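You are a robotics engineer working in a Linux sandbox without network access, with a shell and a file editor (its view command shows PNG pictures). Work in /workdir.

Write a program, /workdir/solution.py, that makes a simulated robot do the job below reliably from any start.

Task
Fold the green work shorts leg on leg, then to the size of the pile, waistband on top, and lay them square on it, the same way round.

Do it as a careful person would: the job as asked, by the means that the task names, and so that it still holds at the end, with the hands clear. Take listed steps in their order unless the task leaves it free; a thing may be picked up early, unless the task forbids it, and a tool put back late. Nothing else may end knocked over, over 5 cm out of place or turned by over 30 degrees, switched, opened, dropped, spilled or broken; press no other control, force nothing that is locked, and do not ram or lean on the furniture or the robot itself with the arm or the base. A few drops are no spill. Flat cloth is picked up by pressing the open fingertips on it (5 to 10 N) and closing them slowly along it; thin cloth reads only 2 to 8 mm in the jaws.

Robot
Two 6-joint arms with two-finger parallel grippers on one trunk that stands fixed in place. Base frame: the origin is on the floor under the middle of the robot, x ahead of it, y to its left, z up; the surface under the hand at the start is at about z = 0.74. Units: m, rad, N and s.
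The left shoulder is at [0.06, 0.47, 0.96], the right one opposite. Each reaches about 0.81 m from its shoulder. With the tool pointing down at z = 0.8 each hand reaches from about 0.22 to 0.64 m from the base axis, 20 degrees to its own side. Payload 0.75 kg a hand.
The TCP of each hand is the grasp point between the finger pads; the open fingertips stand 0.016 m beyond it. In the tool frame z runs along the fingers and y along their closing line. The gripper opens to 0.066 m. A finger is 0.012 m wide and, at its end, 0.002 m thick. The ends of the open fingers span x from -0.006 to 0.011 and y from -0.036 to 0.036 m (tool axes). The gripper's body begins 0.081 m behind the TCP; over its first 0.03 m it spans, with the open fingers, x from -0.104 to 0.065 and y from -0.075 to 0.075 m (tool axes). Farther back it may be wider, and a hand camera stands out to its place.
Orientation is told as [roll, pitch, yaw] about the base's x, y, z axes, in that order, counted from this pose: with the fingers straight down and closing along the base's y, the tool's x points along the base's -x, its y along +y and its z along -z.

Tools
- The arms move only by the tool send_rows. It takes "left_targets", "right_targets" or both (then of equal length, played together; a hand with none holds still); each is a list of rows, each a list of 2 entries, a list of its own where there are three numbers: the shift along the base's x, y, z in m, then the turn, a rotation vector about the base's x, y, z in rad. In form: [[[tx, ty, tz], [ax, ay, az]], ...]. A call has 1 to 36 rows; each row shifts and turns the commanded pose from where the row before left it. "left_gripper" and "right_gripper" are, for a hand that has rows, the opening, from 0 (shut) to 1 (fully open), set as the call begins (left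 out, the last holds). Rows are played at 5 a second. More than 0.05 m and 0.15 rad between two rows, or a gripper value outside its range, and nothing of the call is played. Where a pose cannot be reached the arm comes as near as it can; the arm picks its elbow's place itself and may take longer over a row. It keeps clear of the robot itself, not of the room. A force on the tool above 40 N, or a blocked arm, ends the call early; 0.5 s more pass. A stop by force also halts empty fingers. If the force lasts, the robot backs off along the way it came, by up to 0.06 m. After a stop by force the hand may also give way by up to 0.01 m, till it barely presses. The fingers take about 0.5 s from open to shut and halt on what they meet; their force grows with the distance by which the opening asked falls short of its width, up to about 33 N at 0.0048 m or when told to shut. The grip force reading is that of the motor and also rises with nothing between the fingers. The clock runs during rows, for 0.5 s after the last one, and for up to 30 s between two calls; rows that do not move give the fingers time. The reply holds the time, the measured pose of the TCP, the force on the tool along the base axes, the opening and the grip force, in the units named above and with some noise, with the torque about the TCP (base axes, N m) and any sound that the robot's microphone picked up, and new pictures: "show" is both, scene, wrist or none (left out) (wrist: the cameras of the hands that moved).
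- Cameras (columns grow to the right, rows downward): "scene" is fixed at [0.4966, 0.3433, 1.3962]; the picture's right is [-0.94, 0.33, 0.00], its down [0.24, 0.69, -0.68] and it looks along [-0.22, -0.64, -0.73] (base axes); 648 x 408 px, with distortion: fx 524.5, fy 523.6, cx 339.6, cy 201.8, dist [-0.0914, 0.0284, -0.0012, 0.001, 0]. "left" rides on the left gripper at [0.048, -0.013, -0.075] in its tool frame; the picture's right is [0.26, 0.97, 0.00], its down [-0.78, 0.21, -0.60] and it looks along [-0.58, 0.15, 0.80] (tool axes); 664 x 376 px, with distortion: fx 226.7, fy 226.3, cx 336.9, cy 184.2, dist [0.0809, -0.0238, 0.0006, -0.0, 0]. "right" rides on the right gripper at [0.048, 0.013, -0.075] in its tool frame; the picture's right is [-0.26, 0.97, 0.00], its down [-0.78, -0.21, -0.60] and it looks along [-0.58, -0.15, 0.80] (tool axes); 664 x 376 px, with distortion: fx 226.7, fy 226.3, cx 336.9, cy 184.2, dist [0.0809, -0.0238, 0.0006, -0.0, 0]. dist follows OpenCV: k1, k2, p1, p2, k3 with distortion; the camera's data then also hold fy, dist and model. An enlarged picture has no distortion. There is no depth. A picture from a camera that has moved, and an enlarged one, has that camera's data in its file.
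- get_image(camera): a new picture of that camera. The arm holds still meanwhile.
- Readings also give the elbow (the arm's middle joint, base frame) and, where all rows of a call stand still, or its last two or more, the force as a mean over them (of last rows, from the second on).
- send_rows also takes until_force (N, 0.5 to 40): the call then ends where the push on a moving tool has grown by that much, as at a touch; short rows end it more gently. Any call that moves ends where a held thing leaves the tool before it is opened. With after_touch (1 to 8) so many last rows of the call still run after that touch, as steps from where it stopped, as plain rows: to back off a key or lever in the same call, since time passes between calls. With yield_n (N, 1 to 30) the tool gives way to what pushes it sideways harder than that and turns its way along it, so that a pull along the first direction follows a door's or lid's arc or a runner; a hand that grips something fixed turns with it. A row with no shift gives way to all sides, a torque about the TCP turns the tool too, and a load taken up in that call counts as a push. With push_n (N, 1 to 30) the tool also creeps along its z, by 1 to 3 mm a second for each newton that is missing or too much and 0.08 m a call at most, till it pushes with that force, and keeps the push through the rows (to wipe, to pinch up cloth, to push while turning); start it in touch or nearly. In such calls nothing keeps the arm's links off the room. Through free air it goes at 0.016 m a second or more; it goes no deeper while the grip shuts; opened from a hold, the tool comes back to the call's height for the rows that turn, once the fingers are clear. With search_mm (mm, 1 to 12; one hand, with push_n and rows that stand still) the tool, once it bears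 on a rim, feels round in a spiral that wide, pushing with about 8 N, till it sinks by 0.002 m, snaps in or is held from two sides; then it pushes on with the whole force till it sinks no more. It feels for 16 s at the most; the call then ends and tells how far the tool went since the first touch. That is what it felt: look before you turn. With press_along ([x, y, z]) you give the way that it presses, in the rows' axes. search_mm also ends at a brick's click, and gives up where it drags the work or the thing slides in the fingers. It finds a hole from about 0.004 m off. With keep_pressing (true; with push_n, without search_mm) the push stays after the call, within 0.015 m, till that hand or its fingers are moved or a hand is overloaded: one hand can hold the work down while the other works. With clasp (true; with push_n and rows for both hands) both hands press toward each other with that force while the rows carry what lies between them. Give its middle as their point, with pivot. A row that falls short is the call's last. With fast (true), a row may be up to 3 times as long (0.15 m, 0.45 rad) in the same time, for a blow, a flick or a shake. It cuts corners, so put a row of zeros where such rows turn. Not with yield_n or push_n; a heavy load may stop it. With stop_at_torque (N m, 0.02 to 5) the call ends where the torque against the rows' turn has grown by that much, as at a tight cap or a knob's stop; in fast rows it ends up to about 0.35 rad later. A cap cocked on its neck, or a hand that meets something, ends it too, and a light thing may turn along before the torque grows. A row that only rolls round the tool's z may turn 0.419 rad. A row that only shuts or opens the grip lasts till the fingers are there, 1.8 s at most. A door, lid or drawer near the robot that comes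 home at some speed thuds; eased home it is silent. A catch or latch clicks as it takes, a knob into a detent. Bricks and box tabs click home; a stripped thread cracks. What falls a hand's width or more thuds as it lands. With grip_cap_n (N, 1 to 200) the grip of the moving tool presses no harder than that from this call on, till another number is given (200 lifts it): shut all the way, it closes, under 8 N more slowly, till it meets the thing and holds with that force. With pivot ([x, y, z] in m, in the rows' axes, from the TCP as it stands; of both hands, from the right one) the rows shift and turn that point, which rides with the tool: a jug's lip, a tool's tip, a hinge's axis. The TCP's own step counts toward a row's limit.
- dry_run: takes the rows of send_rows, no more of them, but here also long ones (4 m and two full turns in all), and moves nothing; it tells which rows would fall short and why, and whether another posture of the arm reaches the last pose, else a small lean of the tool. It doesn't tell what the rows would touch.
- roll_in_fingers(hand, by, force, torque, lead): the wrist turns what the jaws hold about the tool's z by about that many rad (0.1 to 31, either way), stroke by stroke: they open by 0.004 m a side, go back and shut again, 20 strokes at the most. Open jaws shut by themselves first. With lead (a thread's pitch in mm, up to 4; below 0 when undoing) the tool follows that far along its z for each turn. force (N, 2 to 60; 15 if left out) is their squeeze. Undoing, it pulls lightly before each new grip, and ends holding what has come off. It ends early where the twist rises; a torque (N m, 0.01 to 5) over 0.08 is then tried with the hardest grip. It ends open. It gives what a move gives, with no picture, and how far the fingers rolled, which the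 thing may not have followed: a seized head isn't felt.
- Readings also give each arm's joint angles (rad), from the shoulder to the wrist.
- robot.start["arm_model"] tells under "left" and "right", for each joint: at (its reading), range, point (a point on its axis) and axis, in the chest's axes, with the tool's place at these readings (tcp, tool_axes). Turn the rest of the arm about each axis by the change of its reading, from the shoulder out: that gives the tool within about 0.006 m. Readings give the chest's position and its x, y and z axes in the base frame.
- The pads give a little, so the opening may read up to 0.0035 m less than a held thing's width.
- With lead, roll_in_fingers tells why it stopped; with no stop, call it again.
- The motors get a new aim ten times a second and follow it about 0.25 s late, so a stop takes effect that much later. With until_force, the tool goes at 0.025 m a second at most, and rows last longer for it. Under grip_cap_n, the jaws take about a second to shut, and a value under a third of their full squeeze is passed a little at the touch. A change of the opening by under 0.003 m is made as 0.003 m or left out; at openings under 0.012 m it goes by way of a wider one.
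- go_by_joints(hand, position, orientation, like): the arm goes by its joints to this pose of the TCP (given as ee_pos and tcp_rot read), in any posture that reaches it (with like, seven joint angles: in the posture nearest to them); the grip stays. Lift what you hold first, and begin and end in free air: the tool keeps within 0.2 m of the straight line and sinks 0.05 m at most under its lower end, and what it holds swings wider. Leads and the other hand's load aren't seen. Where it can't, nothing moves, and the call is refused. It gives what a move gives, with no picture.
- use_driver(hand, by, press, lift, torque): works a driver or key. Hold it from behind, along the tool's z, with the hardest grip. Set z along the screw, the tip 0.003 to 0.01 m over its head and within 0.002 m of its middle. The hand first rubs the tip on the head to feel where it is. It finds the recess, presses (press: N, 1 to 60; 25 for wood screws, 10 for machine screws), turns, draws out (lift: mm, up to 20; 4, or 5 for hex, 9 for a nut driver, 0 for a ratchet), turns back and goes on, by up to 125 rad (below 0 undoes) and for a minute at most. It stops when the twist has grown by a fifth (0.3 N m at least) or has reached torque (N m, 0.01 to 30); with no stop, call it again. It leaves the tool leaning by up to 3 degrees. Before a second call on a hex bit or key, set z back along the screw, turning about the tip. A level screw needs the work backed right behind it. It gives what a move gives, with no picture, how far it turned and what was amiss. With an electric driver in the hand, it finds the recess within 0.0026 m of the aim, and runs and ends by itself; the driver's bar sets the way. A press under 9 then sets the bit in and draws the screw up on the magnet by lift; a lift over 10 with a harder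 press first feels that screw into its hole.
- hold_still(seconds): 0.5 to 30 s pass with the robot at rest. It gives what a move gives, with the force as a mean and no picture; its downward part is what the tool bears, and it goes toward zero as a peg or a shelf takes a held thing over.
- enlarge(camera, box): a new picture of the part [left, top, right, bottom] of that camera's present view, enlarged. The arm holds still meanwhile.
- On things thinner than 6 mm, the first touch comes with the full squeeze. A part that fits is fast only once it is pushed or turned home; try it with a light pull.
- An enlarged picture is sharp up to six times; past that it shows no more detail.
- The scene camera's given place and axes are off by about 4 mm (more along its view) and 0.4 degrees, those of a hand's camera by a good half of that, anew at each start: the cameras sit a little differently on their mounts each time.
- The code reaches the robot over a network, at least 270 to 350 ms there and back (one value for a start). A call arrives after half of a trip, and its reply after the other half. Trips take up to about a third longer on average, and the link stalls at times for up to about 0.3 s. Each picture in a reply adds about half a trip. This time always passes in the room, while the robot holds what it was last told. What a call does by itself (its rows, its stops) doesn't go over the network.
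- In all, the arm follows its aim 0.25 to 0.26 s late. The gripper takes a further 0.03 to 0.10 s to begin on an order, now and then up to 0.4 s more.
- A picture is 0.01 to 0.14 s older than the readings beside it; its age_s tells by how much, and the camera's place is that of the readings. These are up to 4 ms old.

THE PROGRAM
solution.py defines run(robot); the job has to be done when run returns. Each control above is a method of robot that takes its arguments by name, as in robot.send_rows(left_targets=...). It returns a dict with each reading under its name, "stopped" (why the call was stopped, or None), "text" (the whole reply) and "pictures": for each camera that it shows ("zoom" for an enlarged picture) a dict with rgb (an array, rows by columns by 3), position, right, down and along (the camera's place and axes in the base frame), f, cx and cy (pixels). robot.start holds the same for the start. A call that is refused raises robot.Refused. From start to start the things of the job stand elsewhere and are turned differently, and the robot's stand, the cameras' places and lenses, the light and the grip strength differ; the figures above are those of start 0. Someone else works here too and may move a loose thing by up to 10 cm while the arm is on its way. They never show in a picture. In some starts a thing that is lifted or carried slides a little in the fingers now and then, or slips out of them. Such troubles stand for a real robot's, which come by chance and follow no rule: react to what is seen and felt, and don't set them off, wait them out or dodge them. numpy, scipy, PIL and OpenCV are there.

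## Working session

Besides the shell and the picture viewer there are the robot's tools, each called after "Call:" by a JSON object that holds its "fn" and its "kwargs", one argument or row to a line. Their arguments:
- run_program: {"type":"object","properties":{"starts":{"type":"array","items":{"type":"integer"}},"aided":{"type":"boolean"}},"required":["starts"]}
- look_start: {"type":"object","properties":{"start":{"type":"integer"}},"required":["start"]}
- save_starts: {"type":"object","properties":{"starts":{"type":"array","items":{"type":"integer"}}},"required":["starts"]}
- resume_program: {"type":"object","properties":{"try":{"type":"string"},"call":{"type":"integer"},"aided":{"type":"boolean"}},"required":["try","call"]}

Start 0 reads:
t: 0.0
left_ee_pos: [0.3491, 0.0572, 0.9955]
left_tcp_rot: [0.012, 0.009, -0.002]
left_ft_force: [-0.6, 0.3, -0.5]
left_wrist_torque: [-0.05, 0.01, 0.01]
left_width: 0.0661
left_grasp_force: 0.1
left_joint angles: [0.96, 0.548, 0.0, 0.988, 0.0, 1.621, 0.956]
left_elbow: [0.179, 0.3, 1.1849]
right_ee_pos: [0.3474, -0.233, 1.0076]
right_tcp_rot: [-0.007, 0.009, 0.0]
right_ft_force: [-0.8, 0.5, -1.1]
right_wrist_torque: [0.02, 0.03, -0.03]
right_width: 0.0661
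right_grasp_force: 0.1
right_joint angles: [0.689, 0.065, 0.0, 1.667, 0.0, 1.421, 0.688]
right_elbow: [0.121, -0.4197, 1.256]
chest position: [0.0002, -0.0, 0.96]
chest axes: [[1.0, -0.0004, 0.0], [0.0004, 1.0, 0.0], [0.0, 0.0, 1.0]]
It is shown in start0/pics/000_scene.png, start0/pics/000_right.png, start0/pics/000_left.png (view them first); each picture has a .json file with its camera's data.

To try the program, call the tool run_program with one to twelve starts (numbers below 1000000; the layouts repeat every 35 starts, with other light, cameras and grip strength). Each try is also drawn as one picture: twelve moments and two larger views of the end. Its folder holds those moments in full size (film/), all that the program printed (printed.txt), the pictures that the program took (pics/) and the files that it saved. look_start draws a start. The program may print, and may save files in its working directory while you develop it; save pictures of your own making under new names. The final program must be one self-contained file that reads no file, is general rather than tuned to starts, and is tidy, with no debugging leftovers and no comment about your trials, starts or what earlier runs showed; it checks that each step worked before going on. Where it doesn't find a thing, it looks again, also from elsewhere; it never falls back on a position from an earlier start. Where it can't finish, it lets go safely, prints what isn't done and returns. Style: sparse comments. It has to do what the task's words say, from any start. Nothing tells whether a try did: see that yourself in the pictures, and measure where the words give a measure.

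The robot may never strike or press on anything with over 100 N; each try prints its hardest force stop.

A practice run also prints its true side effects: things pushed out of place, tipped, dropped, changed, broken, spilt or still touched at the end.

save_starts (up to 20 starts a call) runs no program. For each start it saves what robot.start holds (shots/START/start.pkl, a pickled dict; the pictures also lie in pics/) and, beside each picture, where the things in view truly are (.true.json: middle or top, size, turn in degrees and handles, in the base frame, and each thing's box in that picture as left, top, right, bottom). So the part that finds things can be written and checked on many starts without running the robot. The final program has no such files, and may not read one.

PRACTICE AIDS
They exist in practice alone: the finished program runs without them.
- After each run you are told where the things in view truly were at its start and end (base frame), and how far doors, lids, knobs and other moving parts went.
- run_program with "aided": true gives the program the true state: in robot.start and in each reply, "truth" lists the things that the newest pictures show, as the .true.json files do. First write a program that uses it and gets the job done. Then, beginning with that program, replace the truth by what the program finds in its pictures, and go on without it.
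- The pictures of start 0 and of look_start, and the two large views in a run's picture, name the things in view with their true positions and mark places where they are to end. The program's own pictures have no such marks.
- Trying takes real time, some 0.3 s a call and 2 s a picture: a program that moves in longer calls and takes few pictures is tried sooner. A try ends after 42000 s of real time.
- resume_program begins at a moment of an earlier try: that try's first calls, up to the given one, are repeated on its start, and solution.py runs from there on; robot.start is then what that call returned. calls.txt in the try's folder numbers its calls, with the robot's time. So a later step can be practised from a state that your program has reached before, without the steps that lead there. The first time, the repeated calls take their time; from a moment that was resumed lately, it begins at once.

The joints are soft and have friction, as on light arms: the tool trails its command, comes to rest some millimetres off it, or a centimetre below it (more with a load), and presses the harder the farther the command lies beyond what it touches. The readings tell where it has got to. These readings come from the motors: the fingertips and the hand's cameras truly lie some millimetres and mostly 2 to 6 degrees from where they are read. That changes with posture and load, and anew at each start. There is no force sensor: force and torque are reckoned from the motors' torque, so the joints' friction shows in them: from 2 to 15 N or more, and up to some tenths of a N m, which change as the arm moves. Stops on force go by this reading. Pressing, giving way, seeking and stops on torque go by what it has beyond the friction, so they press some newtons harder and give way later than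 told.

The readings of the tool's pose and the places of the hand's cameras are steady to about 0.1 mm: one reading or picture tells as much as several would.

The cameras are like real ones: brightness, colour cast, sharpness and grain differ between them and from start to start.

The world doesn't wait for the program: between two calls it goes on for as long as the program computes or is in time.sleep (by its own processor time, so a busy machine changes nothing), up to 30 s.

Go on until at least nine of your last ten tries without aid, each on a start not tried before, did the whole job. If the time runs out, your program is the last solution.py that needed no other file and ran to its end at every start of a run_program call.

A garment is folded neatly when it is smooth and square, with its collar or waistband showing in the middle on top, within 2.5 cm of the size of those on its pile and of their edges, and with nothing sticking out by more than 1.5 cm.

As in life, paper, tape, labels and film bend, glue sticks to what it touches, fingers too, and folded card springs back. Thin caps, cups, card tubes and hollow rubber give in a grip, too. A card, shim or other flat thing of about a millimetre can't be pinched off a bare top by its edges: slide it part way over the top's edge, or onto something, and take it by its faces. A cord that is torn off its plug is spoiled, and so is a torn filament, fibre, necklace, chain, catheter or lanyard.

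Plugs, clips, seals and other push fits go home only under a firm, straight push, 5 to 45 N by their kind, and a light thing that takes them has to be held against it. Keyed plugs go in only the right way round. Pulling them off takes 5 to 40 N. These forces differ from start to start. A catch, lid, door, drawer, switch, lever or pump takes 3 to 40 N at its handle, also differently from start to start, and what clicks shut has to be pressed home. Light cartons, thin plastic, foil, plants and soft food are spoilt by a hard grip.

```bash
cd /workdir; ls -laR . | head -50; cat start0/pics/*.json; nproc; free -g; python3 -c "import cv2, scipy, numpy; print(cv2.__version__, scipy.__version__, numpy.__version__)"; pip list 2>/dev/null | head -80
```

```text
.:
total 16
drwxr-xr-x  4 agent agent 4096 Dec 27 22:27 .
drwxr-xr-x 22 root  root  4096 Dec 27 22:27 ..
drwxr-xr-x  2 agent agent 4096 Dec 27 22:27 pics
drwxr-xr-x  3 agent agent 4096 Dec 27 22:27 start0

./pics:
total 8
drwxr-xr-x 2 agent agent 4096 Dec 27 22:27 .
drwxr-xr-x 4 agent agent 4096 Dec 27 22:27 ..

./start0:
total 12
drwxr-xr-x 3 agent agent 4096 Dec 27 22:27 .
drwxr-xr-x 4 agent agent 4096 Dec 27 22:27 ..
drwxr-xr-x 2 agent agent 4096 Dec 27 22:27 pics

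./start0/pics:
total 832
drwxr-xr-x 2 agent agent   4096 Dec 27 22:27 .
drwxr-xr-x 3 agent agent   4096 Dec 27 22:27 ..
-rw-r--r-- 1 agent agent    273 Jan  1  1970 000_left.json
-rw-r--r-- 1 agent agent 241105 Jan  1  1970 000_left.png
-rw-r--r-- 1 agent agent    274 Jan  1  1970 000_right.json
-rw-r--r-- 1 agent agent 241197 Jan  1  1970 000_right.png
-rw-r--r-- 1 agent agent    276 Jan  1  1970 000_scene.json
-rw-r--r-- 1 agent agent 346318 Jan  1  1970 000_scene.png
{"position": [0.3031, 0.0436, 1.071], "right": [-0.2555, 0.9667, 0.0157], "down": [0.7817, 0.1969, 0.5917], "along": [0.5689, 0.1634, -0.8061], "f": 226.7, "cx": 336.9, "cy": 184.2, "fy": 226.3, "dist": [0.0809, -0.0238, 0.0006, -0.0, 0], "model": "radial", "age_s": 0.047}{"position": [0.301, -0.2211, 1.0824], "right": [0.2546, 0.967, -0.0084], "down": [0.7819, -0.2008, 0.5902], "along": [0.569, -0.1568, -0.8072], "f": 226.7, "cx": 336.9, "cy": 184.2, "fy": 226.3, "dist": [0.0809, -0.0238, 0.0006, -0.0, 0], "model": "radial", "age_s": 0.041}{"position": [0.4966, 0.3433, 1.3962], "right": [-0.9443, 0.3292, 0.0], "down": [0.2418, 0.6935, -0.6786], "along": [-0.2234, -0.6408, -0.7345], "f": 524.5, "cx": 339.6, "cy": 201.8, "fy": 523.6, "dist": [-0.0914, 0.0284, -0.0012, 0.001, 0], "model": "radial", "age_s": 0.021}2
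               total        used        free      shared  buff/cache   available
Mem:               3           0           3           0           0           3
Swap:              0           0           0
4.12.0 1.16.1 2.3.5
```

View /workdir/start0/pics/000_scene.png

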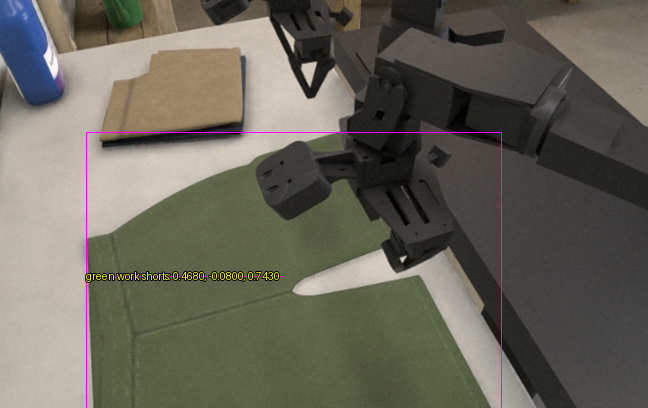

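View /workdir/start0/pics/000_right.png

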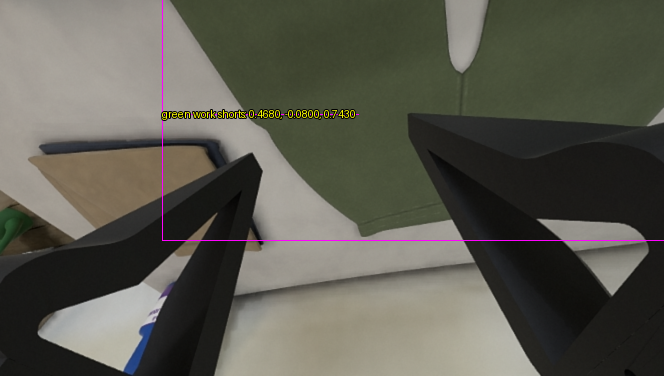

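View /workdir/start0/pics/000_left.png

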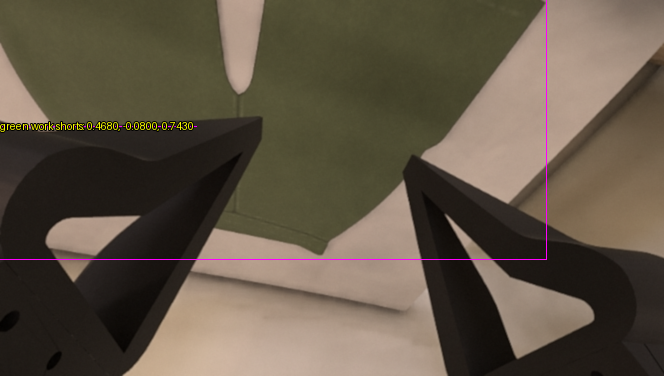

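Call:
{"fn": "save_starts", "kwargs": {
  "starts": [0,1,2,3,4,5,6,7,8,9,10,11,12,13,14,15,16,17,18,19]
}}

```text
shots/0: start.pkl, pics/000_scene.true.json, pics/000_right.true.json, pics/000_left.true.json
shots/1: start.pkl, pics/000_scene.true.json, pics/000_right.true.json, pics/000_left.true.json
shots/2: start.pkl, pics/000_scene.true.json, pics/000_right.true.json, pics/000_left.true.json
shots/3: start.pkl, pics/000_scene.true.json, pics/000_right.true.json, pics/000_left.true.json
shots/4: start.pkl, pics/000_scene.true.json, pics/000_right.true.json, pics/000_left.true.json
shots/5: start.pkl, pics/000_scene.true.json, pics/000_right.true.json, pics/000_left.true.json
shots/6: start.pkl, pics/000_scene.true.json, pics/000_right.true.json, pics/000_left.true.json
shots/7: start.pkl, pics/000_scene.true.json, pics/000_right.true.json, pics/000_left.true.json
shots/8: start.pkl, pics/000_scene.true.json, pics/000_right.true.json, pics/000_left.true.json
shots/9: start.pkl, pics/000_scene.true.json, pics/000_right.true.json, pics/000_left.true.json
shots/10: start.pkl, pics/000_scene.true.json, pics/000_right.true.json, pics/000_left.true.json
shots/11: start.pkl, pics/000_scene.true.json, pics/000_right.true.json, pics/000_left.true.json
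shots/12: start.pkl, pics/000_scene.true.json, pics/000_right.true.json, pics/000_left.true.json
shots/13: start.pkl, pics/000_scene.true.json, pics/000_right.true.json, pics/000_left.true.json
shots/14: start.pkl, pics/000_scene.true.json, pics/000_right.true.json, pics/000_left.true.json
shots/15: start.pkl, pics/000_scene.true.json, pics/000_right.true.json, pics/000_left.true.json
shots/16: start.pkl, pics/000_scene.true.json, pics/000_right.true.json, pics/000_left.true.json
shots/17: start.pkl, pics/000_scene.true.json, pics/000_right.true.json, pics/000_left.true.json
shots/18: start.pkl, pics/000_scene.true.json, pics/000_right.true.json, pics/000_left.true.json
shots/19: start.pkl, pics/000_scene.true.json, pics/000_right.true.json, pics/000_left.true.json
```

Call:
{"fn": "look_start", "kwargs": {
  "start": 1
}}

```text
t: 0.0
left_ee_pos: [0.3237, 0.1442, 1.0426]
left_tcp_rot: [0.01, 0.007, -0.002]
left_ft_force: [0.2, -0.7, -0.3]
left_wrist_torque: [0.0, 0.02, -0.01]
left_width: 0.066
left_grasp_force: 0.1
left_joint angles: [0.89, 0.213, 0.0, 1.353, 0.0, 1.59, 0.888]
left_elbow: [0.137, 0.3751, 1.2412]
right_ee_pos: [0.3394, -0.1004, 1.009]
right_tcp_rot: [-0.011, 0.007, 0.0]
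right_ft_force: [0.0, -0.6, 0.4]
right_wrist_torque: [-0.04, 0.04, -0.04]
right_width: 0.066
right_grasp_force: 0.0
right_joint angles: [0.923, 0.379, 0.0, 1.218, 0.0, 1.557, 0.922]
right_elbow: [0.16, -0.3374, 1.217]
chest position: [-0.0, 0.0001, 0.9602]
chest axes: [[1.0, -0.0004, 0.0], [0.0004, 1.0, 0.0], [0.0, 0.0, 1.0]]
pictures: runs/002_start1/pics/000_scene.png, runs/002_start1/pics/000_right.png, runs/002_start1/pics/000_left.png
```

Call:
{"fn": "save_starts", "kwargs": {
  "starts": [20,21,22,23,24,25,26,27,28,29,30,31,32,33,34,35,36,37]
}}

```text
shots/20: start.pkl, pics/000_scene.true.json, pics/000_right.true.json, pics/000_left.true.json
shots/21: start.pkl, pics/000_scene.true.json, pics/000_right.true.json, pics/000_left.true.json
shots/22: start.pkl, pics/000_scene.true.json, pics/000_right.true.json, pics/000_left.true.json
shots/23: start.pkl, pics/000_scene.true.json, pics/000_right.true.json, pics/000_left.true.json
shots/24: start.pkl, pics/000_scene.true.json, pics/000_right.true.json, pics/000_left.true.json
shots/25: start.pkl, pics/000_scene.true.json, pics/000_right.true.json, pics/000_left.true.json
shots/26: start.pkl, pics/000_scene.true.json, pics/000_right.true.json, pics/000_left.true.json
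shots/27: start.pkl, pics/000_scene.true.json, pics/000_right.true.json, pics/000_left.true.json
shots/28: start.pkl, pics/000_scene.true.json, pics/000_right.true.json, pics/000_left.true.json
shots/29: start.pkl, pics/000_scene.true.json, pics/000_right.true.json, pics/000_left.true.json
shots/30: start.pkl, pics/000_scene.true.json, pics/000_right.true.json, pics/000_left.true.json
shots/31: start.pkl, pics/000_scene.true.json, pics/000_right.true.json, pics/000_left.true.json
shots/32: start.pkl, pics/000_scene.true.json, pics/000_right.true.json, pics/000_left.true.json
shots/33: start.pkl, pics/000_scene.true.json, pics/000_right.true.json, pics/000_left.true.json
shots/34: start.pkl, pics/000_scene.true.json, pics/000_right.true.json, pics/000_left.true.json
shots/35: start.pkl, pics/000_scene.true.json, pics/000_right.true.json, pics/000_left.true.json
shots/36: start.pkl, pics/000_scene.true.json, pics/000_right.true.json, pics/000_left.true.json
shots/37: start.pkl, pics/000_scene.true.json, pics/000_right.true.json, pics/000_left.true.json
```

```bash
cd /workdir; ls shots/0 shots/0/pics; cat shots/0/pics/*.true.json; echo; python3 -c "
import pickle
d=pickle.load(open('shots/0/start.pkl','rb'))
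for k,v in d.items():
    if k=='pictures':
        for c,p in v.items(): print(c,{a:(b if a!='rgb' else b.shape) for a,b in p.items()})
    else: print(k,repr(v))
"
```

```text
shots/0:
pics
start.pkl

shots/0/pics:
000_left.json
000_left.png
000_left.true.json
000_right.json
000_right.png
000_right.true.json
000_scene.json
000_scene.png
000_scene.true.json
{"time_s": 0.0, "things": [{"name": "green work shorts", "centre": [0.468, -0.08, 0.743], "corners": [[0.23, -0.397, 0.746], [0.709, -0.279, 0.747], [0.709, 0.114, 0.751], [0.23, 0.237, 0.746]], "top_z": 0.758, "own_corners": [[0.23, 0.237, 0.746], [0.23, -0.397, 0.746], [0.709, -0.279, 0.747], [0.709, 0.114, 0.751]], "lies_open": 1.0, "neck": [0.71, -0.08, 0.742], "box": [-10, -12, 546, 259]}]}{"time_s": 0.0, "things": [{"name": "green work shorts", "centre": [0.468, -0.08, 0.743], "corners": [[0.23, -0.397, 0.746], [0.709, -0.279, 0.747], [0.709, 0.114, 0.751], [0.23, 0.237, 0.746]], "top_z": 0.758, "own_corners": [[0.23, 0.237, 0.746], [0.23, -0.397, 0.746], [0.709, -0.279, 0.747], [0.709, 0.114, 0.751]], "lies_open": 1.0, "neck": [0.71, -0.08, 0.742], "box": [162, -12, 684, 240]}]}{"time_s": 0.0, "things": [{"name": "green work shorts", "centre": [0.468, -0.08, 0.743], "corners": [[0.23, -0.397, 0.746], [0.709, -0.279, 0.747], [0.709, 0.114, 0.751], [0.23, 0.237, 0.746]], "top_z": 0.758, "own_corners": [[0.23, 0.237, 0.746], [0.23, -0.397, 0.746], [0.709, -0.279, 0.747], [0.709, 0.114, 0.751]], "lies_open": 1.0, "neck": [0.71, -0.08, 0.742], "box": [86, 132, 501, 423]}]}
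stopped None
text 't: 0.0\nleft_ee_pos: [0.3491, 0.0572, 0.9955]\nleft_tcp_rot: [0.012, 0.009, -0.002]\nleft_ft_force: [-0.6, 0.3, -0.5]\nleft_wrist_torque: [-0.05, 0.01, 0.01]\nleft_width: 0.0661\nleft_grasp_force: 0.1\nleft_joint angles: [0.96, 0.548, 0.0, 0.988, 0.0, 1.621, 0.956]\nleft_elbow: [0.179, 0.3, 1.1849]\nright_ee_pos: [0.3474, -0.233, 1.0076]\nright_tcp_rot: [-0.007, 0.009, 0.0]\nright_ft_force: [-0.8, 0.5, -1.1]\nright_wrist_torque: [0.02, 0.03, -0.03]\nright_width: 0.0661\nright_grasp_force: 0.1\nright_joint angles: [0.689, 0.065, 0.0, 1.667, 0.0, 1.421, 0.688]\nright_elbow: [0.121, -0.4197, 1.256]\nchest position: [0.0002, -0.0, 0.96]\nchest axes: [[1.0, -0.0004, 0.0], [0.0004, 1.0, 0.0], [0.0, 0.0, 1.0]]'
t 0.0
left_ee_pos [0.3491, 0.0572, 0.9955]
left_tcp_rot [0.012, 0.009, -0.002]
left_ft_force [-0.6, 0.3, -0.5]
left_wrist_torque [-0.05, 0.01, 0.01]
left_width 0.0661
left_grasp_force 0.1
left_joint angles [0.96, 0.548, 0.0, 0.988, 0.0, 1.621, 0.956]
left_elbow [0.179, 0.3, 1.1849]
right_ee_pos [0.3474, -0.233, 1.0076]
right_tcp_rot [-0.007, 0.009, 0.0]
right_ft_force [-0.8, 0.5, -1.1]
right_wrist_torque [0.02, 0.03, -0.03]
right_width 0.0661
right_grasp_force 0.1
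right_joint angles [0.689, 0.065, 0.0, 1.667, 0.0, 1.421, 0.688]
right_elbow [0.121, -0.4197, 1.256]
chest position [0.0002, -0.0, 0.96]
chest axes [[1.0, -0.0004, 0.0], [0.0004, 1.0, 0.0], [0.0, 0.0, 1.0]]
scene {'position': array([0.4966, 0.3433, 1.3962]), 'right': array([-0.9443,  0.3292,  0.    ]), 'down': array([ 0.2418,  0.6935, -0.6786]), 'along': array([-0.2234, -0.6408, -0.7345]), 'f': 524.5, 'cx': 339.6, 'cy': 201.8, 'fy': 523.6, 'dist': array([-0.0914,  0.0284, -0.0012,  0.001 ,  0.    ]), 'model': 'radial', 'age_s': 0.021, 'rgb': (408, 648, 3)}
right {'position': array([ 0.301 , -0.2211,  1.0824]), 'right': array([ 0.2546,  0.967 , -0.0084]), 'down': array([ 0.7819, -0.2008,  0.5902]), 'along': array([ 0.569 , -0.1568, -0.8072]), 'f': 226.7, 'cx': 336.9, 'cy': 184.2, 'fy': 226.3, 'dist': array([ 0.0809, -0.0238,  0.0006, -0.    ,  0.    ]), 'model': 'radial', 'age_s': 0.041, 'rgb': (376, 664, 3)}
left {'position': array([0.3031, 0.0436, 1.071 ]), 'right': array([-0.2555,  0.9667,  0.0157]), 'down': array([0.7817, 0.1969, 0.5917]), 'along': array([ 0.5689,  0.1634, -0.8061]), 'f': 226.7, 'cx': 336.9, 'cy': 184.2, 'fy': 226.3, 'dist': array([ 0.0809, -0.0238,  0.0006, -0.    ,  0.    ]), 'model': 'radial', 'age_s': 0.047, 'rgb': (376, 664, 3)}
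arm_model {'left': {'at': [0.95906, 0.54768, 0.0, 0.98855, 0.00035, 1.62071, 0.95714], 'range': [[-3.05433, 3.05433], [-1.81514, 1.22173], [0.0, 0.0], [0.03491, 3.10669], [-3.05433, 3.05433], [-1.8326, 2.19911], [-3.05433, 3.05433]], 'point': [[0.06, 0.47, -0.048], [0.06, 0.47, 0.0], [0.06, 0.47, 0.0], [0.1789, 0.3005, 0.2251], [0.2937, 0.1368, 0.232], [0.3511, 0.055, 0.2354], [0.3501, 0.0563, 0.1307]], 'axis': [[0.0, 0.0, -1.0], [0.8187, 0.5743, 0.0], [0.0, 0.0, 0.0], [0.8187, 0.5743, 0.0], [-0.5739, 0.8182, -0.0344], [0.8187, 0.5743, -0.0004], [0.0093, -0.0125, 0.9999]], 'slides': [False, False, False, False, False, False, False], 'tcp': [0.3493, 0.0575, 0.0357], 'tool_axes': [[-1.0, 0.0011, 0.0085], [0.0012, 0.9999, 0.0125], [-0.0085, 0.0125, -0.9999]]}, 'right': {'at': [0.68958, 0.06493, 0.0, 1.66749, 0.0007, 1.42105, 0.68818], 'range': [[-3.05433, 3.05433], [-1.81514, 1.22173], [0.0, 0.0], [0.03491, 3.10669], [-3.05433, 3.05433], [-1.8326, 2.19911], [-3.05433, 3.05433]], 'point': [[0.06, -0.47, -0.0481], [0.06, -0.47, 0.0], [0.06, -0.47, 0.0], [0.1208, -0.4198, 0.2955], [0.2731, -0.2942, 0.2633], [0.3493, -0.2314, 0.2473], [0.3483, -0.2322, 0.1425]], 'axis': [[0.0, 0.0, 1.0], [-0.6362, 0.7715, 0.0], [0.0, 0.0, 0.0], [-0.6362, 0.7715, 0.0], [0.7615, 0.6279, -0.1608], [-0.6361, 0.7716, 0.0007], [-0.0095, -0.0069, -0.9999]], 'slides': [False, False, False, False, False, False, False], 'tcp': [0.3475, -0.2328, 0.0475], 'tool_axes': [[-1.0, -0.0005, 0.0087], [-0.0005, 1.0, -0.0069], [-0.0087, -0.0069, -0.9999]]}}
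```

```bash
cd /workdir; mkdir -p dev; cat > dev/sheet.py <<'E'
import pickle, json, numpy as np, cv2, sys
for grp in range(3):
    ims=[]
    for s in range(grp*12,grp*12+12):
        d=pickle.load(open(f'shots/{s}/start.pkl','rb'))
        im=d['pictures']['scene']['rgb'].copy()
        im=cv2.resize(im,(648,408))
        cv2.putText(im,str(s),(5,30),0,1,(255,255,0),2)
        ims.append(im)
    sh=np.vstack([np.hstack(ims[i*3:i*3+3]) for i in range(4)])
    cv2.imwrite(f'dev/sheet{grp}.png',sh[...,::-1])
for s in range(38):
    d=pickle.load(open(f'shots/{s}/start.pkl','rb'))
    t=json.load(open(f'shots/{s}/pics/000_scene.true.json'))['things']
    p=d['pictures']['scene']
    for th in t:
        c=np.array(th['own_corners'])
        v=np.array(th['neck'])-th['centre']
        print(s,th['name'],th['centre'],'ang %.1f'%np.degrees(np.arctan2(v[1],v[0])),'hem %.3f waist %.3f len %.3f'%(np.linalg.norm(c[0]-c[1]),np.linalg.norm(c[2]-c[3]),np.linalg.norm((c[0]+c[1]-c[2]-c[3])/2)),p['position'],p['rgb'].shape,p['f'],d['chest position'])
E
python3 dev/sheet.py
```

```text
0 green work shorts [0.468, -0.08, 0.743] ang 0.0 hem 0.634 waist 0.393 len 0.479 [0.4966 0.3433 1.3962] (408, 648, 3) 524.5 [0.0002, -0.0, 0.96]
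1 green work shorts [0.468, 0.079, 0.743] ang 1.4 hem 0.634 waist 0.393 len 0.479 [0.6838 0.8439 1.4286] (408, 648, 3) 524.5 [-0.0, 0.0001, 0.9602]Traceback (most recent call last):
  File "/workdir/dev/sheet.py", line 17, in <module>
    c=np.array(th['own_corners'])
               ~~^^^^^^^^^^^^^^^
KeyError: 'own_corners'
```

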